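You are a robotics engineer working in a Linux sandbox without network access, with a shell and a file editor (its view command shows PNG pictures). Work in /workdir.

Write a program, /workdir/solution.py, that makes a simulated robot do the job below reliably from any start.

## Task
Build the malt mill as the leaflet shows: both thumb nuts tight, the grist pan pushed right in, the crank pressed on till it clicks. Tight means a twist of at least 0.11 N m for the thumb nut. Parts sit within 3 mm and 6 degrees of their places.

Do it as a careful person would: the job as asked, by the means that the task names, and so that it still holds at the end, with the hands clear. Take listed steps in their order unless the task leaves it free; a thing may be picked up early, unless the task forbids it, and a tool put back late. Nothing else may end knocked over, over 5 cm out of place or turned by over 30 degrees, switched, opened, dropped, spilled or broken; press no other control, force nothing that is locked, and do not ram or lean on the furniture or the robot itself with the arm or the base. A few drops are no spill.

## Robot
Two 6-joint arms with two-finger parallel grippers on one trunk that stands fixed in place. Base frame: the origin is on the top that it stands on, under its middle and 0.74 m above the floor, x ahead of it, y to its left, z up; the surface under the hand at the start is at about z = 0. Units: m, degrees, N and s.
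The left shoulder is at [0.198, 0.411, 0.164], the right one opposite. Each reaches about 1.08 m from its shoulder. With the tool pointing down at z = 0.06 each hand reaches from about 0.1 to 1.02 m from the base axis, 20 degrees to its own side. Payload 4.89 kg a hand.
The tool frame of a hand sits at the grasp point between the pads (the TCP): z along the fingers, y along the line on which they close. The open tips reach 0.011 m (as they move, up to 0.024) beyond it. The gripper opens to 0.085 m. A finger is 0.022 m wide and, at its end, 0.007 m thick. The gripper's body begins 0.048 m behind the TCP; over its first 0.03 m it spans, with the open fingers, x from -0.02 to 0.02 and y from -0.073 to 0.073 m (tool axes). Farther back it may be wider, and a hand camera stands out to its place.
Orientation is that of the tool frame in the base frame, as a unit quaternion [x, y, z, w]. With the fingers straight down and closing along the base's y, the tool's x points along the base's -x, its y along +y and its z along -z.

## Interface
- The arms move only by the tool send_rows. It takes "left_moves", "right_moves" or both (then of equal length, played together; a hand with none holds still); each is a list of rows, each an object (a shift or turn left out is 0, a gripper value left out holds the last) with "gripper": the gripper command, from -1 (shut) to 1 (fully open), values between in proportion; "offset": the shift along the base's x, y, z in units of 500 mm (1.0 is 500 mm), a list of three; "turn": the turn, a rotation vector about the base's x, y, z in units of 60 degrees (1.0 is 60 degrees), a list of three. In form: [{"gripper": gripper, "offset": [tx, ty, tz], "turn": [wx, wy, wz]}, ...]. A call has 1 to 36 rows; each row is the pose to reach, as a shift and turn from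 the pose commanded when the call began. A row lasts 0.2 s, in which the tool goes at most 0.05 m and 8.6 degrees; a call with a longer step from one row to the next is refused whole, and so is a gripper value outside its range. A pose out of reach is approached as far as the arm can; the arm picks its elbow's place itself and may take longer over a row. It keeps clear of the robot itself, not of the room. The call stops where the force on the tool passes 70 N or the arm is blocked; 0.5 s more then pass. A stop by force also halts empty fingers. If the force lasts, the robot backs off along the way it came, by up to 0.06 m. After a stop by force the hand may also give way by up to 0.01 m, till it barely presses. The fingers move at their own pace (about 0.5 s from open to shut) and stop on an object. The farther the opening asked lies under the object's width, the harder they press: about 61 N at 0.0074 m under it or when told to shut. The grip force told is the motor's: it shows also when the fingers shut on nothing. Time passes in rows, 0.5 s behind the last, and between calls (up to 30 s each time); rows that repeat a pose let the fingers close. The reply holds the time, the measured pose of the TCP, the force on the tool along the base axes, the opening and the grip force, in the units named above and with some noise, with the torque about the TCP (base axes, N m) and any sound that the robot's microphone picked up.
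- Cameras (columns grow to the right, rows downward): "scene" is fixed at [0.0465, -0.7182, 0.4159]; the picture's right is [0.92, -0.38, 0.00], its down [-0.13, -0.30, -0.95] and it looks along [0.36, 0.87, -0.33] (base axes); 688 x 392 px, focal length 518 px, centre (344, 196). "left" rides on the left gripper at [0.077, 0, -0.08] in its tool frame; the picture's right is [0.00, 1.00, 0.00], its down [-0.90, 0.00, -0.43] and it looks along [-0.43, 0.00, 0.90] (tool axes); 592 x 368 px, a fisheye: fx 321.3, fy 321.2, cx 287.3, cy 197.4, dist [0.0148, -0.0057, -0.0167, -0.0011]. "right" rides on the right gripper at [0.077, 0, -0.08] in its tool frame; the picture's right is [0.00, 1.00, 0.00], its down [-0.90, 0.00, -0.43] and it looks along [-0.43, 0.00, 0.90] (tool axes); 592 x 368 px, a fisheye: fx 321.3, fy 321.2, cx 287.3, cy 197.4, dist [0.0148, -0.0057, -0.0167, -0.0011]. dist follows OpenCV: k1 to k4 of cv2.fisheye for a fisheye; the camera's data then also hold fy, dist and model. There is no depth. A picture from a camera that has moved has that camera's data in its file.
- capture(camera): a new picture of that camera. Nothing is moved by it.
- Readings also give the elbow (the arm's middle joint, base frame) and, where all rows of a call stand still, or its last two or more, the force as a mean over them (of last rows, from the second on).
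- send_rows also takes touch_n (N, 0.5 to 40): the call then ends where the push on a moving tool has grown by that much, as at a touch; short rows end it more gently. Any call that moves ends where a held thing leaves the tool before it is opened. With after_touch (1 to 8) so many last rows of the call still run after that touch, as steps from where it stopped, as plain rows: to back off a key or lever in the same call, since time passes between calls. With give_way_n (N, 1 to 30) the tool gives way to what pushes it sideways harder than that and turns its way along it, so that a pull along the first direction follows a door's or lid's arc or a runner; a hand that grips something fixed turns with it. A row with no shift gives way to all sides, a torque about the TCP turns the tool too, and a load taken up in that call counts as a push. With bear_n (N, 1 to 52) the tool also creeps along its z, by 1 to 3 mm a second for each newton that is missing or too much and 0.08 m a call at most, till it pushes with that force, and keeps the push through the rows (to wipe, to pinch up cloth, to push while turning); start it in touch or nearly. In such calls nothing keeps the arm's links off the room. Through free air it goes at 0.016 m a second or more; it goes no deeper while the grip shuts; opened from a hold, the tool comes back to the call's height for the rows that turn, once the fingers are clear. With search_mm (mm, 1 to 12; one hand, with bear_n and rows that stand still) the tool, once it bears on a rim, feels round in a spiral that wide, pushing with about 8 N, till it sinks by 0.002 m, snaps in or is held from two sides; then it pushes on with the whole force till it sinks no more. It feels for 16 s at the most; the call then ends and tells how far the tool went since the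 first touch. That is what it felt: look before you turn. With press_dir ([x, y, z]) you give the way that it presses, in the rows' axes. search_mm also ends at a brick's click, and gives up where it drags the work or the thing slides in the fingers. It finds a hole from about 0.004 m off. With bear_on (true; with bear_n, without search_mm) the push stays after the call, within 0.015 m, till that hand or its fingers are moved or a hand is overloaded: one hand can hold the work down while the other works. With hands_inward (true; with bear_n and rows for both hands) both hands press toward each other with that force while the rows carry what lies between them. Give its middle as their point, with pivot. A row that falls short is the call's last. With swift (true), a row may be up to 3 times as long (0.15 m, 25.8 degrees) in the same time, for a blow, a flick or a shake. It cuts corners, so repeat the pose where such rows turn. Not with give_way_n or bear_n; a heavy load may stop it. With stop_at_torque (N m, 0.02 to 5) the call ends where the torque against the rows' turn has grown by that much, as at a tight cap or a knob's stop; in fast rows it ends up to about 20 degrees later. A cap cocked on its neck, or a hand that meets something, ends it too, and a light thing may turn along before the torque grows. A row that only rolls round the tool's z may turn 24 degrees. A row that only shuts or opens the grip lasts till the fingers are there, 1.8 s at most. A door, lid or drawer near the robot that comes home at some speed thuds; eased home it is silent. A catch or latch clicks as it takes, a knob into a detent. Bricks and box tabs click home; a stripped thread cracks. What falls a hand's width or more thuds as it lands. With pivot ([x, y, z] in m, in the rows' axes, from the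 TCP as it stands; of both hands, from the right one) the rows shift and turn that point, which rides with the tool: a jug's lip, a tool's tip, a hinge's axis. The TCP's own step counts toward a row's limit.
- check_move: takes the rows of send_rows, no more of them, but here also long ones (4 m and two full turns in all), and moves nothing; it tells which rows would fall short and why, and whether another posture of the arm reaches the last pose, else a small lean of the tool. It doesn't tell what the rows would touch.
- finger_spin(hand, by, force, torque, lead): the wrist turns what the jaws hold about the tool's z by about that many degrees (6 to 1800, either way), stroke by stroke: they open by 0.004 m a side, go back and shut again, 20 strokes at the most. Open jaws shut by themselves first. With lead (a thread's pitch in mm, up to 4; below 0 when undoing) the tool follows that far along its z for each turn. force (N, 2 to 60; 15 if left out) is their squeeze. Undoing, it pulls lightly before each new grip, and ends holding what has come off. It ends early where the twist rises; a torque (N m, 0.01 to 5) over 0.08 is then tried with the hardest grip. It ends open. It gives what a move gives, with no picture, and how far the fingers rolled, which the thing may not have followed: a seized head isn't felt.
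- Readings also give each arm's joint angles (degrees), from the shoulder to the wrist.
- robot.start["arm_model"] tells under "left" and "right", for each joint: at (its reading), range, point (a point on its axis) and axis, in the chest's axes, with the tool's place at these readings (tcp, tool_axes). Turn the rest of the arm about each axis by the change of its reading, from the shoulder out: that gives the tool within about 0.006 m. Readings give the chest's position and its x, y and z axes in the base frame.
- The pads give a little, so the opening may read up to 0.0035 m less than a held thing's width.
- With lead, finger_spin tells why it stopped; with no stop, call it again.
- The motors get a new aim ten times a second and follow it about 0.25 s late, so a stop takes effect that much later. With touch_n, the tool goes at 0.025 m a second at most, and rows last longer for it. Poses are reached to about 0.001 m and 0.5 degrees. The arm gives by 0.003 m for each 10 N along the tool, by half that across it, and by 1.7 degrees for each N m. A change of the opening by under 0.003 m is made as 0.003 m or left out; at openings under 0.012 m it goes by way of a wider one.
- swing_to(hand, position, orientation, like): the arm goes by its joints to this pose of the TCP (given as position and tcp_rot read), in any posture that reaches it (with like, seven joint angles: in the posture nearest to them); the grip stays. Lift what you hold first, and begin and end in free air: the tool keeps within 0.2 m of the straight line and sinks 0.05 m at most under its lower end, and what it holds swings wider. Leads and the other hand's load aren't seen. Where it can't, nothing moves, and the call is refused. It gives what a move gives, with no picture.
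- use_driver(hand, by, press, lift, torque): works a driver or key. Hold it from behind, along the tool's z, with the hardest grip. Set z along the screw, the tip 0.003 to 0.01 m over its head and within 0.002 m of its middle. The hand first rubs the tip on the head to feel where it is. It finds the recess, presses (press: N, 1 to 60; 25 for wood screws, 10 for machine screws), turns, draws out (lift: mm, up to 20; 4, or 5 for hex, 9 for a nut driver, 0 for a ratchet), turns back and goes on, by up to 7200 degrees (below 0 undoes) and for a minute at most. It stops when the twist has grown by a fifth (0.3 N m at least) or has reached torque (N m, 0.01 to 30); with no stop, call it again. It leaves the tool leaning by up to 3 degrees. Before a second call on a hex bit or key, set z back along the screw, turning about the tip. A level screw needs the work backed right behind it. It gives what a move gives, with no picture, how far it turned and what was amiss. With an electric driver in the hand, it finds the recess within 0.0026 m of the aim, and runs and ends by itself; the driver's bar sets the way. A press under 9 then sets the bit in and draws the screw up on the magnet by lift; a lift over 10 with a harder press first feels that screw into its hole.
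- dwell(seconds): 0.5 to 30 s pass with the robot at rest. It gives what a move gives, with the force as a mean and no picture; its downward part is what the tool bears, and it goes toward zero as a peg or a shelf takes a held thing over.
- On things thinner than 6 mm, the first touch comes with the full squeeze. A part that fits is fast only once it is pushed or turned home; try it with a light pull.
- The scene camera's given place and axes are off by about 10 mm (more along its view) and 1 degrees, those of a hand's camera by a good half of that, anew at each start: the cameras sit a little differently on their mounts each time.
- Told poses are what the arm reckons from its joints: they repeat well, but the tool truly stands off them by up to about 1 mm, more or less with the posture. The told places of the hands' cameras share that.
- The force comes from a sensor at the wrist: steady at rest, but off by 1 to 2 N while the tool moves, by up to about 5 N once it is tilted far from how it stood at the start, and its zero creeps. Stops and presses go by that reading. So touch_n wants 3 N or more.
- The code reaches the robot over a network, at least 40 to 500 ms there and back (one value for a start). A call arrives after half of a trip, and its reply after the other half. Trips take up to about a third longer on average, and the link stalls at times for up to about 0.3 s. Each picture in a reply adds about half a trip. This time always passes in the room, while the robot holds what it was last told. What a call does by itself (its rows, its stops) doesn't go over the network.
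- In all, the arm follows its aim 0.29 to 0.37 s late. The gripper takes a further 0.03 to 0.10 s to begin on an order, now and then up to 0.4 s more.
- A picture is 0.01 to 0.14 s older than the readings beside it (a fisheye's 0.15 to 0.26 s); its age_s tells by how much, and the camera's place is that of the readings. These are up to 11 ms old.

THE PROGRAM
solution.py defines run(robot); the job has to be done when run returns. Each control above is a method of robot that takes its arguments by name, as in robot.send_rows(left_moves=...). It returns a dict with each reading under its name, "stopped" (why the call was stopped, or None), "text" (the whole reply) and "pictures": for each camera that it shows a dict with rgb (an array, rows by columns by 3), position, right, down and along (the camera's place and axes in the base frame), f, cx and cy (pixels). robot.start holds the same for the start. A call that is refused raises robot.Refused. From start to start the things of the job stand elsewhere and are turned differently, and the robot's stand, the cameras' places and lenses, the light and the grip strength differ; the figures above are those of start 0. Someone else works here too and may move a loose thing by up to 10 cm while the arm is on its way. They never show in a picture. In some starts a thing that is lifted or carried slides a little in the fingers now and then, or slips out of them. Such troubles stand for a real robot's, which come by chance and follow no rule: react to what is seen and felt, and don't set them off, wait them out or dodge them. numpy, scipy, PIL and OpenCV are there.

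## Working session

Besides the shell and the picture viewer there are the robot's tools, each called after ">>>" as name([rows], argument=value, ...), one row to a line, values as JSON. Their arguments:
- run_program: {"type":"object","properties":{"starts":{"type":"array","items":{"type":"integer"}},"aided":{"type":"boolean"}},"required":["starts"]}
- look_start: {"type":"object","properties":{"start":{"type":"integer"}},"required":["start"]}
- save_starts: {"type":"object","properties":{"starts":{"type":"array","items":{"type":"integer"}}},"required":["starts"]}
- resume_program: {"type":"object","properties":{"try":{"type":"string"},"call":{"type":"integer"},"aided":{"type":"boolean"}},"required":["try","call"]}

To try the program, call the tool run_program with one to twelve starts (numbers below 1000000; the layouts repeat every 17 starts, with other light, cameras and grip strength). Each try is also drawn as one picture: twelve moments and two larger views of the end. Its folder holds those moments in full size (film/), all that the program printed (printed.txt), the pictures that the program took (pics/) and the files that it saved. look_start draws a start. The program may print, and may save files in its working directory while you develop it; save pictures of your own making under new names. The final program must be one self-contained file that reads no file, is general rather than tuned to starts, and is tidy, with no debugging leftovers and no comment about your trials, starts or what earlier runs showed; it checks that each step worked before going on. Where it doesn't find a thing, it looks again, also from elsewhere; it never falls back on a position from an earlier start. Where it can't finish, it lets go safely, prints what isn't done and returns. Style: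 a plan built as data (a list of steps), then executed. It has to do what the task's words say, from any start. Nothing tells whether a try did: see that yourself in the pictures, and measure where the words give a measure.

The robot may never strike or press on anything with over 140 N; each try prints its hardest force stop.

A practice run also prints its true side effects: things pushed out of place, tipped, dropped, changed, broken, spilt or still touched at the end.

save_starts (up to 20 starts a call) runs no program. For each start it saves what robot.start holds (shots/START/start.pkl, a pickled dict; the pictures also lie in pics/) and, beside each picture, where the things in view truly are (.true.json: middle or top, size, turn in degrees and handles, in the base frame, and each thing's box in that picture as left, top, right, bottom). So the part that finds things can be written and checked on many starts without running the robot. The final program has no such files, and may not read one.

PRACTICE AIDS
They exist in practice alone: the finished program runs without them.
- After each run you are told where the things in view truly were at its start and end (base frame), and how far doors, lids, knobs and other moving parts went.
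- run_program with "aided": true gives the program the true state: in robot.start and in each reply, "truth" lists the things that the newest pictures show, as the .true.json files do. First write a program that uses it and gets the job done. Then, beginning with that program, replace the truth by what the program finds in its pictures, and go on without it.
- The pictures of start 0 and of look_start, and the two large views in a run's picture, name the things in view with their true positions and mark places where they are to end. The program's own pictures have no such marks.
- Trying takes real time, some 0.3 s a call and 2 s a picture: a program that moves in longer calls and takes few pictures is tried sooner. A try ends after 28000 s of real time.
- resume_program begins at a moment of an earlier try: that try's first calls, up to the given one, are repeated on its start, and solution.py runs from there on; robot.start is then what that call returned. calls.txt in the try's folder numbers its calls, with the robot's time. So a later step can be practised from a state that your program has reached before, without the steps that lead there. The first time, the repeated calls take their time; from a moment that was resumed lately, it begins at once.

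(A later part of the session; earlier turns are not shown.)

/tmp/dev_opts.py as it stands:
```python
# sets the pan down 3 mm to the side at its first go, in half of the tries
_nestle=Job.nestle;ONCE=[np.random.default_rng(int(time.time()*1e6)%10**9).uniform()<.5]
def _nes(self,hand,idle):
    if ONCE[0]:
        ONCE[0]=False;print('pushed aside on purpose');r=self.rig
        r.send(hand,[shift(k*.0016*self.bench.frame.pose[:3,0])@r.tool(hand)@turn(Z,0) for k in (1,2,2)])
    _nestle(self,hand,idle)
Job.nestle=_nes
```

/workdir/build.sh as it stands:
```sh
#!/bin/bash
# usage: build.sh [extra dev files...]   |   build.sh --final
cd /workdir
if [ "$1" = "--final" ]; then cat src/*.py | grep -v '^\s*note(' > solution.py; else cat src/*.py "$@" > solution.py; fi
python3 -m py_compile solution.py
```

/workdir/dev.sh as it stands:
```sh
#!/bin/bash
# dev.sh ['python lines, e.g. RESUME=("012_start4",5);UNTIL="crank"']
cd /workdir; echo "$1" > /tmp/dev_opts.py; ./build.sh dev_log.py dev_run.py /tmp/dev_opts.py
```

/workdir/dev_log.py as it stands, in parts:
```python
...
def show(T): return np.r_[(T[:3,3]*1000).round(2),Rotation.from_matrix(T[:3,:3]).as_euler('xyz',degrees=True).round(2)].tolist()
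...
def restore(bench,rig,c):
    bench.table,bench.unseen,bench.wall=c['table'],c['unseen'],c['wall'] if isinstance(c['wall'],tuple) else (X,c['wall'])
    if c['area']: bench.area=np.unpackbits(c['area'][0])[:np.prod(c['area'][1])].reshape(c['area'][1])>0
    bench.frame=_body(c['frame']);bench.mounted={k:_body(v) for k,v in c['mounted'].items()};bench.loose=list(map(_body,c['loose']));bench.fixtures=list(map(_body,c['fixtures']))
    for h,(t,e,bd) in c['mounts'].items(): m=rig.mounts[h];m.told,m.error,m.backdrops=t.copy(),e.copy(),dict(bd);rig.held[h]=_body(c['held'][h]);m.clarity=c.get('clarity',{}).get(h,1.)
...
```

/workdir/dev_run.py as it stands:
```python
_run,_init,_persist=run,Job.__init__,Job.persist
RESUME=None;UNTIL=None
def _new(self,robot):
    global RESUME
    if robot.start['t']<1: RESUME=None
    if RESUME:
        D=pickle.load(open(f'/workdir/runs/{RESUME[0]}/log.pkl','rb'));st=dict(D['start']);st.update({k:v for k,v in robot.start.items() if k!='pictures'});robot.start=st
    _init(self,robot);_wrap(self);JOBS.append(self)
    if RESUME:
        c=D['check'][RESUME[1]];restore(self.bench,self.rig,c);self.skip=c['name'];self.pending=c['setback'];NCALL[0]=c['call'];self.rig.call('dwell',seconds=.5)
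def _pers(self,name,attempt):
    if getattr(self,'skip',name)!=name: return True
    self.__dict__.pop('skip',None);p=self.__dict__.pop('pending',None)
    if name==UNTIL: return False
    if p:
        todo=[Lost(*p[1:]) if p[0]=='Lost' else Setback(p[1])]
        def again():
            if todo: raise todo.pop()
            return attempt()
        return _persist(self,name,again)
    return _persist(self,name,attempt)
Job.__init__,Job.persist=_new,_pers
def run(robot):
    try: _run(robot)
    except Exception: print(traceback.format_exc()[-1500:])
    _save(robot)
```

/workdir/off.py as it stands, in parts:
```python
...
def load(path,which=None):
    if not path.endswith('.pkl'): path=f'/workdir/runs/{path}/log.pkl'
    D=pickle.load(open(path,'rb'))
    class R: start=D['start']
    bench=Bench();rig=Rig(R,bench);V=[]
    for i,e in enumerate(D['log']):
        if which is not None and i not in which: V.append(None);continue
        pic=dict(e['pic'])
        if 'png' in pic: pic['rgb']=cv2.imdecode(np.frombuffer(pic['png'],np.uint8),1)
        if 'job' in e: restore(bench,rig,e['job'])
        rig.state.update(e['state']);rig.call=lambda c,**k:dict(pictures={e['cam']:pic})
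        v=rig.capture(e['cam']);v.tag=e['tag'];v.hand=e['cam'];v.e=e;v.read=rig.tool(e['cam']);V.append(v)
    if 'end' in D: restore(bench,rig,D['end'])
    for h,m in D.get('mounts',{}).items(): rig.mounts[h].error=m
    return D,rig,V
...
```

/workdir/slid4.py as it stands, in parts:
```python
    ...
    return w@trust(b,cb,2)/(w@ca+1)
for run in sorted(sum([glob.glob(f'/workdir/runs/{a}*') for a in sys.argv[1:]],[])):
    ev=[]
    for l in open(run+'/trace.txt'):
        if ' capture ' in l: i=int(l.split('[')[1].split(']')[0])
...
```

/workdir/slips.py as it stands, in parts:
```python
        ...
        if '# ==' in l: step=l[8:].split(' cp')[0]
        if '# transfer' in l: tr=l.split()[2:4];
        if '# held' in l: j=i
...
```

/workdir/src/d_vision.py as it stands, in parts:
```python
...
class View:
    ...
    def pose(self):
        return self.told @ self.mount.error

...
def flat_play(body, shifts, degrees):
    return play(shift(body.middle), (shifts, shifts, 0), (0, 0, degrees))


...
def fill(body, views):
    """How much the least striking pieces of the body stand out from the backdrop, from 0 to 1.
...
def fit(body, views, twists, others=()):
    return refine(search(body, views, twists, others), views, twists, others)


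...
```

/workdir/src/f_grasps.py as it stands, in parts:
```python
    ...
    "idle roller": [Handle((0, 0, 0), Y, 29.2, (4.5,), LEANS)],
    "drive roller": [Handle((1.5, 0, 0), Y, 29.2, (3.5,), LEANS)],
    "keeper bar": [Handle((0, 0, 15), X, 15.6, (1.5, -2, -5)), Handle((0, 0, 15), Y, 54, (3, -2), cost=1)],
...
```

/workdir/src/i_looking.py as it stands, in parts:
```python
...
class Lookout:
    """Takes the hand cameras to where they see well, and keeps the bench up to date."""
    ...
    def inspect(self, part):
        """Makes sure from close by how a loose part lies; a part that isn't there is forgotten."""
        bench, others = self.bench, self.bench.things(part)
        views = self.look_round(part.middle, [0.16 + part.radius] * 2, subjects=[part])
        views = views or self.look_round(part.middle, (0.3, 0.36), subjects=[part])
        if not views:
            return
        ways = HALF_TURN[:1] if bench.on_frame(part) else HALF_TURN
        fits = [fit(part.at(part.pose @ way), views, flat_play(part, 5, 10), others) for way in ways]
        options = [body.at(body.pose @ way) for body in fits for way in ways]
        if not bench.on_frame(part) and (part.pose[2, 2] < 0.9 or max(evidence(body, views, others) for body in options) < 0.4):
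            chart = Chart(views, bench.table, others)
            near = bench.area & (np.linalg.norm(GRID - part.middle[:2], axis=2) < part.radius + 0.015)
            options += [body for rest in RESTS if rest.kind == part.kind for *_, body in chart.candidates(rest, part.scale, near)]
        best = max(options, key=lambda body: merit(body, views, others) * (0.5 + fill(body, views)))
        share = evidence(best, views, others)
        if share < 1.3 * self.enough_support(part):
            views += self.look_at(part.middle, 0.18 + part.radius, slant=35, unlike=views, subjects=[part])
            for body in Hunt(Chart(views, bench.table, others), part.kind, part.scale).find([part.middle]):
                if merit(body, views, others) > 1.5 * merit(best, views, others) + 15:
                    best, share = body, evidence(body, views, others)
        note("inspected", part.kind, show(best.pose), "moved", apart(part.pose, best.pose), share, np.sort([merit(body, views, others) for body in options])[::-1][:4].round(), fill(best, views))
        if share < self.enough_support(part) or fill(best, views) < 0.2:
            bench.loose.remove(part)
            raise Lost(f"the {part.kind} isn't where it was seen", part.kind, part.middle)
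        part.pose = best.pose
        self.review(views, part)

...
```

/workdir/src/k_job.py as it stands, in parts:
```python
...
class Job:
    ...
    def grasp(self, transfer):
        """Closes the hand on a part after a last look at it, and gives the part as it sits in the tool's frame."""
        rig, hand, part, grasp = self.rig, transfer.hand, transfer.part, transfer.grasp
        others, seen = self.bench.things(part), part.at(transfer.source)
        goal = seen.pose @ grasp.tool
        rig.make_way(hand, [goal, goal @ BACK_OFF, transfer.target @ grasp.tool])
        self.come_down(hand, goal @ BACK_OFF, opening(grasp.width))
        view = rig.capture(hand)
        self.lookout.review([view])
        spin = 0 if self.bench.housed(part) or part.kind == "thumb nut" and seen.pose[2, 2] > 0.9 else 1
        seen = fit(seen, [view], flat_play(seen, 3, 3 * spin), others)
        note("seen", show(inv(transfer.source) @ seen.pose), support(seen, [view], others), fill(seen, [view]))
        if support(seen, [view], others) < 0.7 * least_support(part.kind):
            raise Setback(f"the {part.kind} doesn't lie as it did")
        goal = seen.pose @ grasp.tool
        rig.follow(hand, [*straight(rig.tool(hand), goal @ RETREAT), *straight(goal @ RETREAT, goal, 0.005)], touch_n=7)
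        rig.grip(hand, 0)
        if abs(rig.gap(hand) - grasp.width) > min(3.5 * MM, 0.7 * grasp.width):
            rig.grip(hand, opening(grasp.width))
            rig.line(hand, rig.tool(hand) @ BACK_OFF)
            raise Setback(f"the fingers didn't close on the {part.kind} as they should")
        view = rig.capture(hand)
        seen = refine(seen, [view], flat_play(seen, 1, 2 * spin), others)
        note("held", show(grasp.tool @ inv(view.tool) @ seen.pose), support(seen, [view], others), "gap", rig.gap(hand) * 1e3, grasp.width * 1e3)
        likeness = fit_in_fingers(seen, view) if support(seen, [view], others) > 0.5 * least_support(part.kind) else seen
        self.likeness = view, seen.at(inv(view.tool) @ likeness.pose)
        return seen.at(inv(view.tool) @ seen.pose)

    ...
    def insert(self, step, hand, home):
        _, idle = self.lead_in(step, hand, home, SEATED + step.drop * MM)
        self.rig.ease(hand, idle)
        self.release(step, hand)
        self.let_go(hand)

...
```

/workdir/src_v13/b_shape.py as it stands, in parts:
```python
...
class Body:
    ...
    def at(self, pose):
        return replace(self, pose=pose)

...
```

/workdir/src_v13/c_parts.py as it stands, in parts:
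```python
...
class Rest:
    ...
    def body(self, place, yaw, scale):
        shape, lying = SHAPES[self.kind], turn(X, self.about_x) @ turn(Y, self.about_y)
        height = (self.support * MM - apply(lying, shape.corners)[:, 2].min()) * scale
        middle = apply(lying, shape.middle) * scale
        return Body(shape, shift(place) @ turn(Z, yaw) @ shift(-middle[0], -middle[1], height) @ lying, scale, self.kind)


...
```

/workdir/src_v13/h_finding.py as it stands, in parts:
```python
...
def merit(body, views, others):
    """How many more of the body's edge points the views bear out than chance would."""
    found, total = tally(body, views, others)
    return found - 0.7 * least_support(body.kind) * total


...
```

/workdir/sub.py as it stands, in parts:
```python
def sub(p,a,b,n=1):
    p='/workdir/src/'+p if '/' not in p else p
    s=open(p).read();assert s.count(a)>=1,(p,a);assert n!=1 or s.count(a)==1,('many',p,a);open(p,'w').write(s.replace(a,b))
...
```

View /workdir/v/panflip.png

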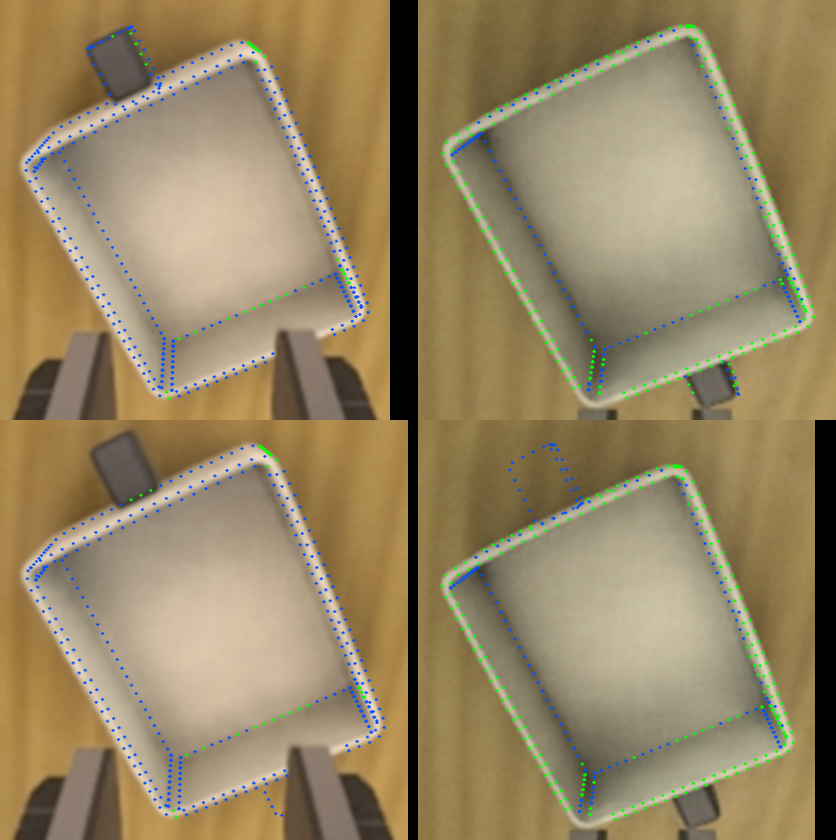

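```bash
cd /workdir && cat > e_.py <<'EOF'
from sub import sub, cut
sub('i_looking.py','''        fits = [fit(part.at(part.pose @ way), views, flat_play(part, 5, 10), others) for way in ways]
        options = [body.at(body.pose @ way) for body in fits for way in ways]
''','''        options = [fit(part.at(part.pose @ way), views, flat_play(part, 5, 10), others) for way in ways]
''')
sub('i_looking.py','''        best = max(options, key=lambda body: merit(body, views, others) * (0.5 + fill(body, views)))
''','''        options = [body.at(body.pose @ way) for body in options for way in ways]
        best = max(options, key=lambda body: merit(body, views, others) * (0.5 + fill(body, views)))
''')
EOF
python e_.py && cat > reinsp.py <<'EOF'
import sys,re; sys.path.insert(0,'/workdir')
from off import *
# replays all inspections of some runs; prints those that come out differently
n=0
for run in sorted(sum([glob.glob(f'/workdir/runs/{a}*') for a in sys.argv[1:]],[])):
    pics=[];ev=[]
    for l in open(run+'/trace.txt'):
        if ' capture ' in l: pics.append(int(l.split('[')[1].split(']')[0]))
        if '# ==' in l or '# transfer' in l: pics=[]
        m=re.match(r'   # inspected ([a-z ]+) (\[.*?\])',l)
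        if m and 2<=len(pics)<=3: ev.append((m[1],list(pics),eval(m[2])))
        if m: pics=[]
    D,rig,V=load(run+'/log.pkl',sum([e[1] for e in ev],[]));b=rig.bench;L=Lookout(rig)
    for k,idx,old in ev:
        restore(b,rig,D['log'][idx[0]]['job']);part=min([p for p in b.loose if p.kind==k],key=lambda p:np.linalg.norm(p.pose[:3,3]*1e3-old[:3]))
        L.look_round=lambda *a,**o:[V[i] for i in idx[:2]];L.look_at=lambda *a,**o:[V[i] for i in idx[2:]];TRACE.clear()
        try: L.inspect(part)
        except Setback as e: print(run[-11:],k,e);continue
        n+=1;new=show(part.pose);per={'pan':360,'drive roller':360,'crank':360,'thumb nut':1}.get(k,180)
        if abs((new[5]-old[5]+per/2)%per-per/2)>2 or np.linalg.norm(np.subtract(new,old)[:3])>1.5: print(run[-11:],k,old,new)
print(n)
EOF
python reinsp.py 047
```

```text
047_start80 bearing the keeper bar seems to have been moved
047_start80 keeper bar the keeper bar isn't where it was seen
047_start81 pan [313.66, 404.33, -9.58, 0.0, 0.0, 24.52] [313.64, 404.33, -9.58, 0.0, 0.0, -155.51]
047_start83 keeper bar the keeper bar isn't where it was seen
99
```

```bash
cd /workdir; cat src/a1_head.py; sed -n '1,275p' src/g_rig.py
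```

```text
"""Builds the malt mill as its leaflet shows.

The parts are found by fitting edge models to the pictures of the hand cameras, which calibrate
themselves on the mill frame. Every part is looked at before it is taken, measured in the fingers,
put in by feel and looked at again in its place. Lengths are in metres, those of the part models
in millimetres, angles in degrees; a pose is a 4 x 4 matrix in the base frame.
"""
import itertools
from contextlib import suppress
from dataclasses import dataclass, field, replace
from functools import cache, cached_property, partial

import cv2
import numpy as np
from scipy.sparse.csgraph import dijkstra
from scipy.spatial import ConvexHull
from scipy.spatial.distance import cdist
from scipy.spatial.transform import Rotation

MM = 1e-3
HANDS = ("left", "right")
X, Y, Z = np.eye(3)


class Setback(Exception):
    """Something didn't go as planned; the step looks again and tries anew. A grave one uses up more tries."""
    gravity = 0


class NoWay(Setback):
    """No free way was found for an arm; it hasn't moved."""


class Stuck(Setback):
    """An arm didn't get through and has gone a few steps back."""


class Slip(Setback):
    """A part has left the fingers."""


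class Doubt(Setback):
    """A part doesn't seem to lie as it did."""

    def __init__(self, part):
        super().__init__(f"the {part.kind} seems to have been moved")
        self.part = part


class Lost(Setback):
    """A thing of some kind isn't at the place where it should be."""

    def __init__(self, message, kind, place):
        super().__init__(message)
        self.kind, self.place = kind, place


class Missing(Lost):
    """A search all over the table hasn't brought a thing to light."""
    gravity = 7


# ---------------------------------------------------------------- poses

def unit(v):
    v = np.asarray(v, float)
    return v / (np.linalg.norm(v, axis=-1, keepdims=True) + 1e-12)


def shift(*xyz):
    pose = np.eye(4)
    pose[:3, 3] = xyz[0] if len(xyz) == 1 else xyz
    return pose


def turn(axis, degrees):
    pose = np.eye(4)
    pose[:3, :3] = Rotation.from_rotvec(np.radians(degrees) * np.asarray(axis, float)).as_matrix()
    return pose


def inv(pose):
    back = np.eye(4)
    back[:3, :3] = pose[:3, :3].T
    back[:3, 3] = -pose[:3, 3] @ pose[:3, :3]
    return back


def apply(pose, points):
    return np.asarray(points, float) @ pose[:3, :3].T + pose[:3, 3]


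def nudge(pose, twist):
    """The pose shifted by twist[:3] and turned about its own origin by twist[3:6] (radians)."""
    moved = pose.copy()
    moved[:3, :3] = Rotation.from_rotvec(twist[3:6]).as_matrix() @ pose[:3, :3]
    moved[:3, 3] += twist[:3]
    return moved


def between(a, b):
    """The twist that nudges pose a into pose b."""
    return np.r_[b[:3, 3] - a[:3, 3], Rotation.from_matrix(b[:3, :3] @ a[:3, :3].T).as_rotvec()]


def apart(a, b):
    twist = between(a, b)
    return np.linalg.norm(twist[:3]), np.degrees(np.linalg.norm(twist[3:]))


def straight(a, b, step=0.008, degrees=4.0):
    """Poses on the straight way from a to b, without a."""
    distance, angle = apart(a, b)
    count = int(max(distance / step, angle / degrees)) + 1
    twist = between(a, b)
    return np.array([nudge(a, twist * (k + 1) / count) for k in range(count)])


def by_way_of(stops, step=0.008, degrees=4.0):
    """Poses on the straight ways from stop to stop, without the first stop."""
    return np.vstack([straight(a, b, step, degrees) for a, b in zip(stops, stops[1:])])


def tilt(poses):
    """How far tool poses lean from pointing straight down."""
    return np.degrees(np.arccos(np.clip(-poses[..., 2, 2], -1, 1)))


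def heading(v):
    return np.degrees(np.arctan2(v[1], v[0]))


def wrap(degrees):
    return (degrees + 180) % 360 - 180


DOWN = turn(Y, 180)
COMPASS = np.array([turn(Z, angle)[:3, 0] for angle in range(0, 360, 30)])


# ---------------------------------------------------------------- moving the robot

TRAVEL_CLEARANCE = 0.02
PARKINGS = np.array([*((bearing, -15, 100, 85, 90, 0) for bearing in (-55, -100, -150)),
                     *((bearing, -20, 62, 42, 90, 0) for bearing in (-15, 25))], float)
HEADROOM = 0.115  # over the tallest loose part, wherever that may have been moved
TRAVEL_HEIGHTS = (HEADROOM, 0.155, 0.2, 0.25, 0.32, 0.4)
MAST = Body(mast_shape(), np.eye(4), kind="mast")


@dataclass
class Bench:
    """What is known to stand around the robot. Things not yet found may reach up to the unseen height;
    mounted parts are posed in the mill's frame; the area holds the grid's cells that belong to the table;
    the wall behind the table is given by its normal and its distance."""
    table: float = -0.005
    unseen: float = 0.3
    wall: tuple = (X, 0.7)
    area: np.ndarray = None
    frame: Body = None
    mounted: dict = field(default_factory=dict)
    loose: list = field(default_factory=list)
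    fixtures: list = field(default_factory=lambda: [MAST])

    def off_wall(self, points):
        return self.wall[1] - points @ self.wall[0]

    def on_frame(self, part):
        return part.world(part.shape.corners)[:, 2].min() > self.table + 0.012

    def housed(self, part):
        """Whether a part is the pan, and lies on its runway in the frame."""
        x, y, _ = self.frame.local(part.middle)
        return (part.kind == "pan" and self.on_frame(part) and part.pose[2, 3] < self.table + 0.028
                and abs(x) < 0.008 and abs(y) < 0.1 and apart(part.pose, self.frame.pose)[1] < 8)

    def placed(self, part):
        return part.at(self.frame.pose @ part.pose)

    def assembly(self):
        return [self.frame, *map(self.placed, self.mounted.values())] if self.frame else []

    def things(self, *without):
        return [body for body in self.assembly() + self.loose + self.fixtures if body not in without]


def other(hand):
    return HANDS[1 - HANDS.index(hand)]


def load_spheres(load):
    """Spheres of no size all over a load, if there is one."""
    return np.insert(load.feelers, 3, 0, 1) if load else np.zeros((0, 4))


def loaded_hand(gap, load):
    return np.r_[hand_spheres(gap), load_spheres(load)]


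def postures_along(stops, degrees):
    return np.vstack([np.linspace(a, b, int(abs(b - a).max() / degrees) + 2) for a, b in zip(stops, stops[1:])])


def detour(stops, through):
    """The shortest way from the first posture to the second by legs between the stops that are free; or None."""
    weighted = stops * [1, 1, 0.7, 0.3, 0.3, 0.15]
    lengths, free = cdist(weighted, weighted) ** 1.2, set()
    lengths[lengths > np.sort(lengths)[:, :16].max(1, keepdims=True)] = 0
    for _ in range(500):
        before = dijkstra(lengths, directed=False, indices=1, return_predecessors=True)[1]
        path = [0]
        while before[path[-1]] >= 0:
            path.append(before[path[-1]])
        if len(path) == 1:
            break
        for a, b in zip(path, path[1:]):
            if (a, b) not in free and through(stops[[a, b]]) is None:
                lengths[a, b] = lengths[b, a] = 0
                break
            free.add((a, b))
        else:
            return through(stops[path])
    return None


def gripper_row(gap):
    return {} if gap is None else {"gripper": float(np.clip(2 * gap / OPEN - 1, -1, 1))}


class Rig:
    """The robot, and ways between its postures that touch nothing on the bench."""

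    def __init__(self, robot, bench):
        self.robot, self.bench, self.state = robot, bench, dict(robot.start)
        self.arms = {hand: Arm(hand, robot.start) for hand in HANDS}
        self.mounts = {hand: Mount(CAMERA.copy()) for hand in HANDS}
        self.camera_offsets = {hand: [] for hand in HANDS}
        self.held = {hand: None for hand in HANDS}
        self.heard = ""
        plate = Shape([box((-101, 101), (-96, 96), (-20, 0))], step=50)
        self.plates = [Body(plate, shift(arm.base * [1, 1, 0])) for arm in self.arms.values()]
        foot = Shape([lathe(2, [(-15, 76), (230, 76)], sides=12)], step=50)
        self.feet = [Body(foot, plate.pose) for plate in self.plates]
        self.scene_camera = np.r_[robot.start["pictures"]["scene"]["position"], 0.05]
        self.parkings = {hand: PARKINGS[self.off_itself(hand, PARKINGS, beside=PARKINGS) > 0.01] for hand in HANDS}
        self.random = np.random.default_rng(0)

    # -------- readings

    def tool(self, hand):
        pose = shift(self.state[f"{hand}_position"])
        pose[:3, :3] = Rotation.from_quat(self.state[f"{hand}_tcp_rot"]).as_matrix()
        return pose

    def joints(self, hand):
        return np.delete(self.state[f"{hand}_joint angles"], 2)

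    def gap(self, hand):
        return float(np.clip(self.state[f"{hand}_finger_gap"], 0, OPEN))

    def force(self, hand):
        return np.array(self.state[f"{hand}_contact_force"])

    # -------- room

    def robot_spheres(self, hand, joints=None):
        centres, radii, tool = self.arms[hand].spheres(self.joints(hand) if joints is None else joints)
        gripper = hand_spheres(self.gap(hand))
        spheres = np.r_[np.c_[centres[0], radii], np.c_[apply(tool[0], gripper[:, :3]), gripper[:, 3]]]
        load = self.held[hand] if joints is None else None
        return spheres if load is None else np.r_[spheres, [[*apply(tool[0], load.middle), load.radius]]]

    def rise(self, poses, gap=0.0, load=None, height=HEADROOM):
        """How far tool poses have to go up for the gripper and a load to be that high over the table."""
        spheres = loaded_hand(gap, load)
        lowest = (poses[..., 2, :3] @ spheres[:, :3].T - spheres[:, 3]).min(-1) + poses[..., 2, 3]
        return np.maximum(0, self.bench.table + height - lowest)

    def arm_spheres(self, hand, joints, carried):
        """Centres (postures x spheres x 3) and radii of the links' spheres and of those carried in the tool frame."""
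        links, radii, tools = self.arms[hand].spheres(joints)
        centres = np.einsum("nij,kj->nki", tools[:, :3, :3], carried[:, :3]) + tools[:, None, :3, 3]
        return np.concatenate([links, centres], 1), np.r_[radii, carried[:, 3]]

    def off_itself(self, hand, joints, load=None, beside=(None,)):
        """About how much farther from itself the robot is than it has to keep.
        The other arm may stand in the best of the postures beside."""
        carried = np.r_[BULK, load_spheres(load)[:32]]
        centres, radii = self.arm_spheres(hand, joints, carried)
        gaps = [np.full(len(centres), -1.0)]
        for posture in beside:
            tight = gaps[0] < 0.07
            far = self.robot_spheres(other(hand), posture)
            far = np.r_[far[(far[:, 3] > 0.015) | (np.arange(len(far)) % 4 == 0)], [self.scene_camera]]
            nearest = (cdist(centres[tight].reshape(-1, 3), far[:, :3]) - far[:, 3]).min(1, initial=1)
            gaps[0][tight] = np.maximum(gaps[0][tight], (nearest.reshape(-1, len(radii)) - radii).min(1, initial=1))
        for own, limb in ((slice(UPPER), slice(WRIST, None)), (slice(UPPER, WRIST - 2), slice(-len(carried), None))):
            distances = np.linalg.norm(centres[:, limb, None] - centres[:, None, own], axis=3)
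            gaps.append((distances - radii[own] - radii[limb, None]).min((1, 2)))
        return np.min(gaps, 0) - 0.009

    def clearance(self, hand, joints, gap=None, load=None, things=None, beside=(None,), fine=1, least=-1.0):
        """The distance (0.05 at most) of the arm, and of a load given in the tool frame, from all else.

        The fingers' and the load's distance counts fine times over. Postures of NaN, and those that come to
        the least or less, are given as -1."""
        joints = np.atleast_2d(joints)
        result = np.full(len(joints), -1.0)
        rows = np.flatnonzero(~np.isnan(joints).any(1))
        if not len(rows):
            return result
        centres, radii = self.arm_spheres(hand, joints[rows], loaded_hand(self.gap(hand) if gap is None else gap, load))
        index = np.arange(len(radii))
        times = np.select([radii < 0.009, index < SHOULDER], [fine, 3], 1)  # the shoulder only turns on the spot
        bonus = np.select([index < FOOT, radii > 0.045], [1, -0.003])

        def from_room():
            floor = self.bench.table + self.bench.unseen * (index >= ELBOW)
            return ((np.minimum(centres[..., 2] - floor, self.bench.off_wall(centres)) - radii + bonus) * times).min(1)

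        def from_body(body):
            return ((body.clearance(centres, np.broadcast_to(radii, centres.shape[:2])) + bonus) * times).min(1)

        def from_itself():
            return self.off_itself(hand, joints[rows], load, beside)

        bodies = self.bench.things() if things is None else things
        free = np.full(len(rows), 0.05)
        for test in [from_room, *(partial(from_body, body) for body in bodies), from_itself]:
            free = np.minimum(free, test())
            keep = free > least
            rows, centres, free = rows[keep], centres[keep], free[keep]
            if not len(rows):
                break
        result[rows] = free
        return result

    def route(self, hand, start, goal, gap, load):
        """Postures that lead from start to goal clear of everything, no higher than need be; or None."""
        arm = self.arms[hand]
        ends = arm.tool([start, goal])
        slack = self.clearance(hand, [start, goal], gap, load) - 0.002
        if slack[1] < -0.005:
            return None

        def through(stops, room=TRAVEL_CLEARANCE):
            way = postures_along(stops, 1.5)
            tools = arm.tool(way)
            need = np.minimum(room, np.min(
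                [slack[k] + 0.15 * np.linalg.norm(tools[:, :3, 3] - ends[k, :3, 3], axis=1) for k in (0, 1)], 0))
            return way if all((self.clearance(hand, way[part], gap, load, least=need.min()) >= need[part]).all()
                              for part in (slice(0, None, 8), slice(None))) else None

        def raised(joints, pose, height):
            rise = self.rise(pose, gap, load, height)
            return arm.solve(shift(0, 0, rise) @ pose)[0] if rise > 5 * MM else joints

        def over_the_top():
            for height in TRAVEL_HEIGHTS:
                up, down = raised(start, ends[0], height), raised(goal, ends[1], height)
                yield [start, up, down, goal]
                if load and height <= 0.2 and not np.isnan([up, down]).any():
                    vias = [shift(aside) @ pose for pose in arm.tool(np.linspace(up, down, 4)[1:3])
                            for aside in np.r_[0.08 * COMPASS[::2], 0.16 * COMPASS]]
                    yield from ([start, up, via, down, goal] for via in arm.solve(vias))

        def ways():
            if np.linalg.norm(ends[0, :2, 3] - ends[1, :2, 3]) < 0.035 and apart(*ends)[1] < 15:
                yield through([start, goal], 0.004)
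            options = [stops for stops in over_the_top() if not np.isnan(stops).any()]
            if load:
                options = [options[k] for k in np.argsort(self.hazards(hand, options, load))]
            yield from map(through, options)
            for room in (TRAVEL_CLEARANCE, 0.01):
                stops = self.random_postures(hand, start, goal, gap, load)
                stops = np.vstack([start, goal, stops[self.clearance(hand, stops, gap, load, least=room / 2) > 0]])
                yield detour(stops, partial(through, room=room))

        return next((way for way in ways() if way is not None), None)

    def hazards(self, hand, options, load):
        """How ill a fall of the load would end, summed along each way: worse from high up and near larger things."""
        outlines = [footprint(body) for body in self.bench.things() + self.feet if body.radius > 0.06]
        spots = GRID[::2, ::2] / MM
        inside = np.zeros(spots.shape[:2], np.uint8)
        for outline in outlines:
            cv2.fillConvexPoly(inside, np.int32((outline - spots[0, 0]) * MM / (2 * CELL) + 0.5)[..., ::-1], 1)
        harm = 1 + 6 * np.exp(-cv2.distanceTransform(1 - inside, cv2.DIST_L2, 3) * 2 * CELL / 0.03)
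        sums = []
        for stops in options:
            places = self.arms[hand].tool(postures_along(stops, 2)) @ np.r_[load.middle, 1]
            cells = np.clip(np.int32((places[:, :2] - GRID[0, 0]) / (2 * CELL) + 0.5), 0, np.array(harm.shape) - 1)
            sums.append((harm[tuple(cells.T)] * places[:, 2] ** 2)[1:] @ np.linalg.norm(np.diff(places, axis=0), axis=1))
        return sums

    def random_postures(self, hand, start, goal, gap, load):
        """Postures with the tool somewhere over either end of a way, and others high up between them."""
        arm, uniform = self.arms[hand], self.random.uniform
        over = np.repeat(arm.tool([start, goal]), 30, 0)
        over[:, :3, 3] += uniform((-0.07, -0.07, 0.02), (0.07, 0.07, 0.25), (len(over), 3))
        least, most = np.minimum(start, goal) - 25, np.maximum(start, goal) + 25
        high = uniform((least[0], -35, 25, -30, 90, least[5]), (most[0], 55, 140, 30, 90, most[5]), (400, 6))
        high[:, 3] += high[:, 1] + high[:, 2]
        *_, centre, tools = arm.chain(high)
        sound = (abs(arm.solve(tools) - high).max(1) < 1) & (np.linalg.norm((centre - arm.base)[:, :2], axis=1) > 0.2)
        return np.vstack([arm.solve(over), high[sound & (self.rise(tools, gap, load) == 0)]])

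    # -------- controls

    def call(self, control, **arguments):
        try:
            reply = getattr(self.robot, control)(**arguments)
        except self.robot.Refused as refusal:
```

```bash
cd /workdir && ./dev.sh ''
```

```text
(no output)
```

>>> run_program(starts=[85,86,89,90,91,93,94,96], aided=true)

```text
start 85: the program ran to its end; ended at 1727 s after 564 calls; force stops 0; side effects: none; picture: runs/048_start85/film.png
truly, at the start (base frame, m): mill frame middle [0.294, 0.238, 0.064], turned -12.0 degrees; bronze bearing middle [0.131, 0.58, 0.016], turned -20.0 degrees; bronze bearing middle [0.224, 0.389, 0.016], turned -75.0 degrees; bronze bearing middle [0.17, 0.231, 0.016], turned -157.0 degrees; bronze bearing middle [0.272, 0.551, 0.016], turned -73.0 degrees; drive roller middle [0.416, -0.058, 0.02], turned 5.0 degrees; idle roller middle [0.483, -0.039, 0.02], turned -175.0 degrees; keeper bar middle [0.201, 0.601, 0.01], turned 77.0 degrees; keeper bar middle [0.365, 0.549, 0.01], turned -6.0 degrees; malt hopper middle [0.548, 0.293, 0.051], turned -86.0 degrees; grist pan middle [0.487, 0.56, 0.02], turned -107.0 degrees; thumb nut middle [0.326, 0.03, 0.008], turned 127.0 degrees; thumb nut middle [0.209, 0.02, 0.008], turned 148.0 degrees; mill crank middle [0.309, -0.173, 0.011], turned 21.0 degrees; roller cradle middle [0.449, -0.042, 0.005], turned -85.0 degrees; leaflet middle [0.652, -0.106, 0.125], turned -93.0 degrees
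truly, at the end (base frame, m): mill frame middle [0.318, 0.239, 0.064], turned -14.0 degrees; bronze bearing middle [0.371, 0.211, 0.095], turned 166.0 degrees; bronze bearing middle [0.378, 0.24, 0.095], turned -14.0 degrees; drive roller middle [0.328, 0.221, 0.095], turned -103.0 degrees; idle roller middle [0.323, 0.254, 0.095], turned 76.0 degrees; keeper bar middle [0.374, 0.225, 0.111], turned 167.0 degrees; malt hopper middle [0.319, 0.24, 0.133], turned -14.0 degrees; grist pan middle [0.316, 0.229, 0.038], turned -14.0 degrees; thumb nut middle [0.374, 0.226, 0.13], turned 106.0 degrees; mill crank middle [0.428, 0.197, 0.062], turned -126.0 degrees
The malt mill is built.
real 1474

start 86: the program ran to its end; ended at 1572 s after 508 calls; force stops 0; side effects: none; picture: runs/048_start86/film.png
truly, at the start (base frame, m): mill frame middle [0.351, -0.082, 0.062], turned -124.0 degrees; bronze bearing middle [0.251, 0.062, 0.014], turned 6.0 degrees; bronze bearing middle [0.205, -0.12, 0.014], turned 7.0 degrees; bronze bearing middle [0.287, 0.182, 0.014], turned 146.0 degrees; bronze bearing middle [0.134, -0.093, 0.014], turned -135.0 degrees; drive roller middle [0.303, -0.311, 0.018], turned 0.0 degrees; idle roller middle [0.373, -0.299, 0.018], turned 180.0 degrees; keeper bar middle [0.494, 0.249, 0.007], turned -153.0 degrees; keeper bar middle [0.047, 0.263, 0.007], turned 20.0 degrees; malt hopper middle [0.476, 0.096, 0.049], turned -85.0 degrees; grist pan middle [0.249, 0.313, 0.018], turned -40.0 degrees; thumb nut middle [0.126, -0.236, 0.005], turned -159.0 degrees; thumb nut middle [0.039, -0.174, 0.005], turned -99.0 degrees; mill crank middle [0.287, -0.454, 0.008], turned -10.0 degrees; leaflet middle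 [0.587, -0.427, 0.14], turned -90.0 degrees; roller cradle middle [0.338, -0.299, 0.003], turned -90.0 degrees
truly, at the end (base frame, m): mill frame middle [0.351, -0.081, 0.062], turned -124.0 degrees; bronze bearing middle [0.305, -0.121, 0.094], turned 56.0 degrees; bronze bearing middle [0.371, -0.024, 0.094], turned 56.0 degrees; drive roller middle [0.331, -0.082, 0.094], turned 146.0 degrees; idle roller middle [0.363, -0.09, 0.094], turned -34.0 degrees; keeper bar middle [0.383, -0.032, 0.111], turned -124.0 degrees; keeper bar middle [0.318, -0.13, 0.111], turned -124.0 degrees; malt hopper middle [0.352, -0.08, 0.133], turned -124.0 degrees; grist pan middle [0.342, -0.075, 0.036], turned -124.0 degrees; thumb nut middle [0.383, -0.032, 0.13], turned -59.0 degrees; thumb nut middle [0.318, -0.129, 0.13], turned -71.0 degrees; mill crank middle [0.272, -0.17, 0.06], turned 138.0 degrees; leaflet middle [0.587, -0.427, 0.14], turned -90.0 degrees
The malt mill is built.
real 1371

start 89: the program ran to its end; ended at 1565 s after 513 calls; force stops 0; side effects: none; picture: runs/048_start89/film.png
truly, at the start (base frame, m): mill frame middle [0.356, 0.003, 0.055], turned -88.0 degrees; bronze bearing middle [0.075, 0.288, 0.007], turned 21.0 degrees; bronze bearing middle [0.251, 0.116, 0.007], turned 123.0 degrees; bronze bearing middle [0.246, 0.218, 0.007], turned 114.0 degrees; bronze bearing middle [0.233, -0.079, 0.007], turned -13.0 degrees; drive roller middle [0.414, -0.246, 0.011], turned -1.0 degrees; idle roller middle [0.484, -0.234, 0.011], turned 179.0 degrees; keeper bar middle [0.188, 0.035, 0.001], turned -171.0 degrees; keeper bar middle [0.333, 0.266, 0.001], turned -91.0 degrees; malt hopper middle [0.531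, 0.145, 0.042], turned -125.0 degrees; grist pan middle [0.368, 0.436, 0.011], turned -94.0 degrees; thumb nut middle [0.151, -0.103, -0.001], turned 25.0 degrees; thumb nut middle [0.321, -0.15, -0.001], turned -18.0 degrees; mill crank middle [0.276, -0.33, 0.001], turned -16.0 degrees; leaflet middle [0.656, -0.267, 0.132], turned -91.0 degrees; roller cradle middle [0.449, -0.234, -0.004], turned -91.0 degrees
truly, at the end (base frame, m): mill frame middle [0.355, 0.006, 0.055], turned -102.0 degrees; bronze bearing middle [0.329, -0.048, 0.087], turned -102.0 degrees; bronze bearing middle [0.382, 0.06, 0.087], turned 78.0 degrees; drive roller middle [0.338, -0.003, 0.087], turned 168.0 degrees; idle roller middle [0.37, 0.002, 0.087], turned -12.0 degrees; keeper bar middle [0.343, -0.051, 0.103], turned -101.0 degrees; keeper bar middle [0.368, 0.063, 0.103], turned -103.0 degrees; malt hopper middle [0.354, 0.006, 0.126], turned -102.0 degrees; grist pan middle [0.345, 0.008, 0.029], turned -102.0 degrees; thumb nut middle [0.367, 0.063, 0.122], turned -66.0 degrees; thumb nut middle [0.344, -0.051, 0.122], turned 105.0 degrees; mill crank middle [0.317, -0.105, 0.053], turned 0.0 degrees
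The malt mill is built.
real 1402

start 90: the program ran to its end; ended at 1635 s after 583 calls; force stops 0; side effects: none; picture: runs/048_start90/film.png
truly, at the start (base frame, m): mill frame middle [0.223, 0.113, 0.055], turned 13.0 degrees; bronze bearing middle [0.081, 0.047, 0.008], turned -28.0 degrees; bronze bearing middle [0.202, 0.247, 0.008], turned 165.0 degrees; bronze bearing middle [0.079, 0.216, 0.008], turned 121.0 degrees; bronze bearing middle [0.151, 0.371, 0.008], turned 145.0 degrees; drive roller middle [0.351, -0.088, 0.012], turned 35.0 degrees; idle roller middle [0.399, -0.039, 0.012], turned -145.0 degrees; keeper bar middle [0.485, 0.189, 0.002], turned -114.0 degrees; keeper bar middle [0.197, 0.38, 0.002], turned -5.0 degrees; malt hopper middle [0.422, 0.33, 0.042], turned -81.0 degrees; grist pan middle [0.256, 0.54, 0.012], turned -98.0 degrees; thumb nut middle [0.209, -0.145, 0.0], turned -84.0 degrees; thumb nut middle [0.164, -0.141, 0.0], turned 56.0 degrees; mill crank middle [0.247, -0.27, 0.002], turned -28.0 degrees; leaflet middle [0.607, -0.157, 0.135], turned -83.0 degrees; roller cradle middle [0.371, -0.058, -0.003], turned -55.0 degrees
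truly, at the end (base frame, m): mill frame middle [0.218, 0.113, 0.055], turned 14.0 degrees; bronze bearing middle [0.277, 0.112, 0.086], turned 14.0 degrees; keeper bar middle [0.274, 0.126, 0.102], turned 14.0 degrees; malt hopper middle [0.218, 0.113, 0.124], turned -167.0 degrees; grist pan middle [0.221, 0.103, 0.029], turned 14.0 degrees; mill crank middle [0.333, 0.123, 0.053], turned -77.0 degrees
right keeper bar: the fingers didn't close on the keeper bar as they should
right keeper bar: the keeper bar isn't where it was seen
The malt mill is built.
real 1434

start 91: the program ran to its end; ended at 1658 s after 540 calls; force stops 0; side effects: none; picture: runs/048_start91/film.png
truly, at the start (base frame, m): mill frame middle [0.274, -0.03, 0.056], turned -77.0 degrees; bronze bearing middle [0.099, -0.011, 0.008], turned -91.0 degrees; bronze bearing middle [0.091, 0.107, 0.008], turned 126.0 degrees; bronze bearing middle [0.337, 0.189, 0.008], turned 149.0 degrees; bronze bearing middle [0.162, -0.048, 0.008], turned -112.0 degrees; drive roller middle [0.431, -0.225, 0.012], turned -18.0 degrees; idle roller middle [0.499, -0.234, 0.012], turned 162.0 degrees; keeper bar middle [0.306, 0.3, 0.002], turned -61.0 degrees; keeper bar middle [0.515, 0.003, 0.002], turned 47.0 degrees; malt hopper middle [0.255, 0.175, 0.043], turned 8.0 degrees; grist pan middle [0.589, 0.324, 0.012], turned -91.0 degrees; thumb nut middle [0.186, -0.229, 0.0], turned 30.0 degrees; thumb nut middle [0.312, -0.285, 0.0], turned 125.0 degrees; mill crank middle [0.213, -0.302, 0.003], turned 4.0 degrees; leaflet middle [0.666, -0.301, 0.123], turned -88.0 degrees; roller cradle middle [0.467, -0.224, -0.003], turned -108.0 degrees
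truly, at the end (base frame, m): mill frame middle [0.274, -0.03, 0.056], turned -63.0 degrees; bronze bearing middle [0.262, 0.027, 0.086], turned -63.0 degrees; bronze bearing middle [0.287, -0.088, 0.086], turned -63.0 degrees; bronze bearing middle [0.314, -0.074, 0.086], turned 117.0 degrees; drive roller middle [0.266, -0.047, 0.086], turned -153.0 degrees; idle roller middle [0.288, -0.024, 0.086], turned 27.0 degrees; keeper bar middle [0.3, -0.081, 0.102], turned -63.0 degrees; malt hopper middle [0.273, -0.03, 0.125], turned -63.0 degrees; grist pan middle [0.266, -0.037, 0.03], turned -64.0 degrees; thumb nut middle [0.3, -0.081, 0.121], turned -166.0 degrees; mill crank middle [0.312, -0.138, 0.054], turned -157.0 degrees
left keeper bar: the fingers didn't close on the keeper bar as they should
left keeper bar: the keeper bar isn't where it was seen
The malt mill is built.
real 1483

start 93: the program ran to its end; ended at 1719 s after 512 calls; force stops 0; side effects: none; picture: runs/048_start93/film.png
truly, at the start (base frame, m): mill frame middle [0.372, -0.132, 0.063], turned -166.0 degrees; bronze bearing middle [0.223, 0.12, 0.013], turned 143.0 degrees; bronze bearing middle [0.507, -0.159, 0.013], turned 68.0 degrees; bronze bearing middle [0.115, 0.158, 0.013], turned 163.0 degrees; bronze bearing middle [0.55, 0.095, 0.013], turned -16.0 degrees; drive roller middle [0.386, -0.418, 0.017], turned 19.0 degrees; idle roller middle [0.448, -0.382, 0.017], turned -161.0 degrees; keeper bar middle [0.063, -0.109, 0.007], turned 157.0 degrees; keeper bar middle [0.064, 0.085, 0.007], turned -90.0 degrees; malt hopper middle [0.441, 0.038, 0.049], turned -97.0 degrees; grist pan middle [0.332, 0.256, 0.017], turned -30.0 degrees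; thumb nut middle [0.214, -0.148, 0.005], turned 136.0 degrees; thumb nut middle [0.187, -0.353, 0.005], turned -8.0 degrees; mill crank middle [0.286, -0.543, 0.007], turned -3.0 degrees; leaflet middle [0.643, -0.487, 0.137], turned -92.0 degrees; roller cradle middle [0.415, -0.393, 0.002], turned -71.0 degrees
truly, at the end (base frame, m): mill frame middle [0.374, -0.131, 0.063], turned -166.0 degrees; bronze bearing middle [0.32, -0.16, 0.095], turned -166.0 degrees; bronze bearing middle [0.429, -0.101, 0.095], turned 14.0 degrees; drive roller middle [0.358, -0.118, 0.095], turned 104.0 degrees; idle roller middle [0.378, -0.146, 0.095], turned -76.0 degrees; keeper bar middle [0.432, -0.116, 0.112], turned -167.0 degrees; keeper bar middle [0.316, -0.145, 0.112], turned -166.0 degrees; malt hopper middle [0.374, -0.13, 0.135], turned -166.0 degrees; grist pan middle [0.371, -0.12, 0.035], turned -166.0 degrees; thumb nut middle [0.432, -0.116, 0.131], turned -57.0 degrees; thumb nut middle [0.316, -0.145, 0.131], turned -141.0 degrees; mill crank middle [0.254, -0.144, 0.061], turned 94.0 degrees; leaflet middle [0.643, -0.487, 0.137], turned -92.0 degrees
The malt mill is built.
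real 1417

start 94: the program ran to its end; ended at 1851 s after 584 calls; force stops 0; side effects: none; picture: runs/048_start94/film.png
truly, at the start (base frame, m): mill frame middle [0.263, -0.158, 0.063], turned -86.0 degrees; bronze bearing middle [0.07, 0.049, 0.015], turned -74.0 degrees; bronze bearing middle [0.3, -0.014, 0.015], turned -126.0 degrees; bronze bearing middle [0.244, 0.068, 0.015], turned -121.0 degrees; bronze bearing middle [0.188, 0.018, 0.015], turned -125.0 degrees; drive roller middle [0.285, -0.397, 0.019], turned 11.0 degrees; idle roller middle [0.349, -0.37, 0.019], turned -169.0 degrees; keeper bar middle [0.362, 0.284, 0.009], turned 21.0 degrees; keeper bar middle [0.169, 0.196, 0.009], turned -132.0 degrees; malt hopper middle [0.41, -0.013, 0.05], turned -175.0 degrees; grist pan middle [0.366, 0.152, 0.019], turned -139.0 degrees; thumb nut middle [0.163, -0.346, 0.007], turned -22.0 degrees; thumb nut middle [0.151, -0.301, 0.007], turned 172.0 degrees; mill crank middle [0.165, -0.503, 0.009], turned -25.0 degrees
truly, at the end (base frame, m): mill frame middle [0.263, -0.158, 0.063], turned -101.0 degrees; bronze bearing middle [0.238, -0.212, 0.094], turned -100.0 degrees; bronze bearing middle [0.259, -0.098, 0.094], turned -101.0 degrees; bronze bearing middle [0.288, -0.104, 0.094], turned -101.0 degrees; drive roller middle [0.246, -0.167, 0.094], turned 169.0 degrees; idle roller middle [0.278, -0.162, 0.094], turned -10.0 degrees; keeper bar middle [0.273, -0.101, 0.11], turned -101.0 degrees; malt hopper middle [0.262, -0.158, 0.133], turned -101.0 degrees; grist pan middle [0.253, -0.155, 0.037], turned -101.0 degrees; thumb nut middle [0.273, -0.101, 0.129], turned -150.0 degrees; mill crank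 middle [0.227, -0.269, 0.061], turned 10.0 degrees; leaflet middle [0.528, -0.414, 0.138], turned -84.0 degrees
The malt mill is built.
real 1606

start 96: the program ran to its end; ended at 1681 s after 521 calls; force stops 0; side effects: none; picture: runs/048_start96/film.png
truly, at the start (base frame, m): mill frame middle [0.345, 0.149, 0.054], turned -99.0 degrees; bronze bearing middle [0.33, 0.451, 0.009], turned -4.0 degrees; bronze bearing middle [0.158, 0.118, 0.009], turned 3.0 degrees; bronze bearing middle [0.373, 0.467, 0.009], turned 68.0 degrees; bronze bearing middle [0.239, 0.174, 0.009], turned 19.0 degrees; drive roller middle [0.373, -0.102, 0.013], turned -2.0 degrees; idle roller middle [0.438, -0.093, 0.013], turned 177.0 degrees; keeper bar middle [0.327, 0.295, 0.003], turned 97.0 degrees; keeper bar middle [0.209, 0.307, 0.003], turned 175.0 degrees; malt hopper middle [0.196, 0.581, 0.042], turned 83.0 degrees; grist pan middle [0.573, 0.334, 0.013], turned -171.0 degrees; thumb nut middle [0.116, 0.109, 0.001], turned -149.0 degrees; thumb nut middle [0.274, -0.095, 0.001], turned 103.0 degrees; mill crank middle [0.271, -0.163, 0.004], turned 2.0 degrees; leaflet middle [0.609, -0.034, 0.124], turned -83.0 degrees; roller cradle middle [0.406, -0.092, -0.001], turned -93.0 degrees
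truly, at the end (base frame, m): mill frame middle [0.343, 0.154, 0.054], turned -100.0 degrees; bronze bearing middle [0.339, 0.21, 0.084], turned -100.0 degrees; drive roller middle [0.327, 0.145, 0.084], turned 170.0 degrees; idle roller middle [0.357, 0.151, 0.084], turned -10.0 degrees; keeper bar middle [0.334, 0.1, 0.099], turned 80.0 degrees; keeper bar middle [0.353, 0.208, 0.099], turned 79.0 degrees; malt hopper middle [0.343, 0.153, 0.12], turned -100.0 degrees; grist pan middle [0.334, 0.157, 0.029], turned -100.0 degrees; thumb nut middle [0.334, 0.101, 0.117], turned -36.0 degrees; thumb nut middle [0.353, 0.208, 0.117], turned -173.0 degrees; mill crank middle [0.31, 0.049, 0.052], turned 162.0 degrees
The malt mill is built.
real 1435
```

```bash
cd /workdir && cp -r src src_v14 2>/dev/null; ls src_v14 | head -20; python verdict.py 048; python panfit.py 048 | sed 's/| 1 fit[^|]*//'; python crankfit.py 048; python slid3.py 048
```

```text
a1_head.py
a2_plan.py
b_shape.py
c_parts.py
d_vision.py
e_arm.py
f_grasps.py
g_rig.py
h_finding.py
h_strays.py
i_looking.py
j_planning.py
k_job.py
048_start85 13 of 13 crank0[2.3, 0.9, 0.5]y-22t90 pan0[0.5, -0.0, -0.1]y0t0
048_start86 13 of 13 crank0[0.4, -0.3, -0.1]y-8t90 pan0[0.1, -0.4, -0.1]y0t0
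048_start89 13 of 13 crank0[-0.3, 1.3, 0.3]y12t90 pan0[0.1, 0.2, 0.1]y0t0
048_start90 13 of 13 crank0[-0.6, -3.0, -0.5]y-1t90 pan0[0.5, -0.2, -1.1]y0t0
048_start91 13 of 13 crank0[-0.4, -0.2, 0.9]y-4t90 pan0[2.6, -0.2, 0.1]y-1t0
048_start93 13 of 13 crank0[-0.2, -0.7, 0.7]y-10t90 pan0[0.2, -0.8, -0.8]y0t0
048_start94 13 of 13 crank0[0.5, 1.0, 0.1]y21t90 pan0[-1.0, -0.1, -0.4]y0t0
048_start96 13 of 13 crank0[-0.3, 0.1, 0.3]y-8t90 pan0[-1.4, 0.3, -0.4]y0t0
048_start85 true [ 0.5 -0. ] | 3 fit [0.2 0.2 0. ] s0.40 n245 
048_start86 true [ 0.1 -0.4] | 3 fit [-0.1  0.1 -0. ] s0.42 n275 
048_start89 true [0.1 0.2] | 3 fit [ 0.2  0.4 -0.1] s0.41 n265 
048_start90 true [ 0.5 -0.2] | 3 fit [ 0.8  0.4 -0.1] s0.39 n275 
048_start91 true [ 2.6 -0.2] | 3 fit [-0.1  0.5  0.5] s0.29 n243 
048_start93 true [ 0.2 -0.8] | 3 fit [ 0.4  0.1 -0.1] s0.40 n268 
048_start94 true [-1.  -0.1] | 3 fit [-0.2  0.1 -0.4] s0.45 n263 
048_start96 true [-1.4  0.3] | 3 fit [-1.5  0.1 -0. ] s0.31 n275 
[1.45523564 0.83188894] [1.7005874  1.00154096]
90 048_85 [-0.1, 1.1, 0.1, -0.2] ['-2.724'] ['14']
90 048_86 [-0.3, -1.0] ['-1.435'] ['20']
90 048_89 [-0.2, 0.8, -0.3, 0.0] ['-1.776'] ['20']
90 048_90 [-4.7, -4.5, -4.4, -5.0] ['-7.319'] ['27']
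90 048_91 [-0.7, -0.1, 0.1, 0.3] ['-1.142'] ['20']
90 048_93 [0.0, -0.2, -0.1] ['-4.586'] ['35']
90 048_94 [-0.2, -0.2, -0.4, -0.3] ['-0.172'] []
90 048_96 [0.0, -0.0, -0.5, -0.5] ['-9.718'] ['43']
bearing -2.6 true 0.3 rot 0.04 ratio 1.7 048_91
crank 1.9 true 0.5 rot -4.77 ratio 1.5 048_90
0 pans
```

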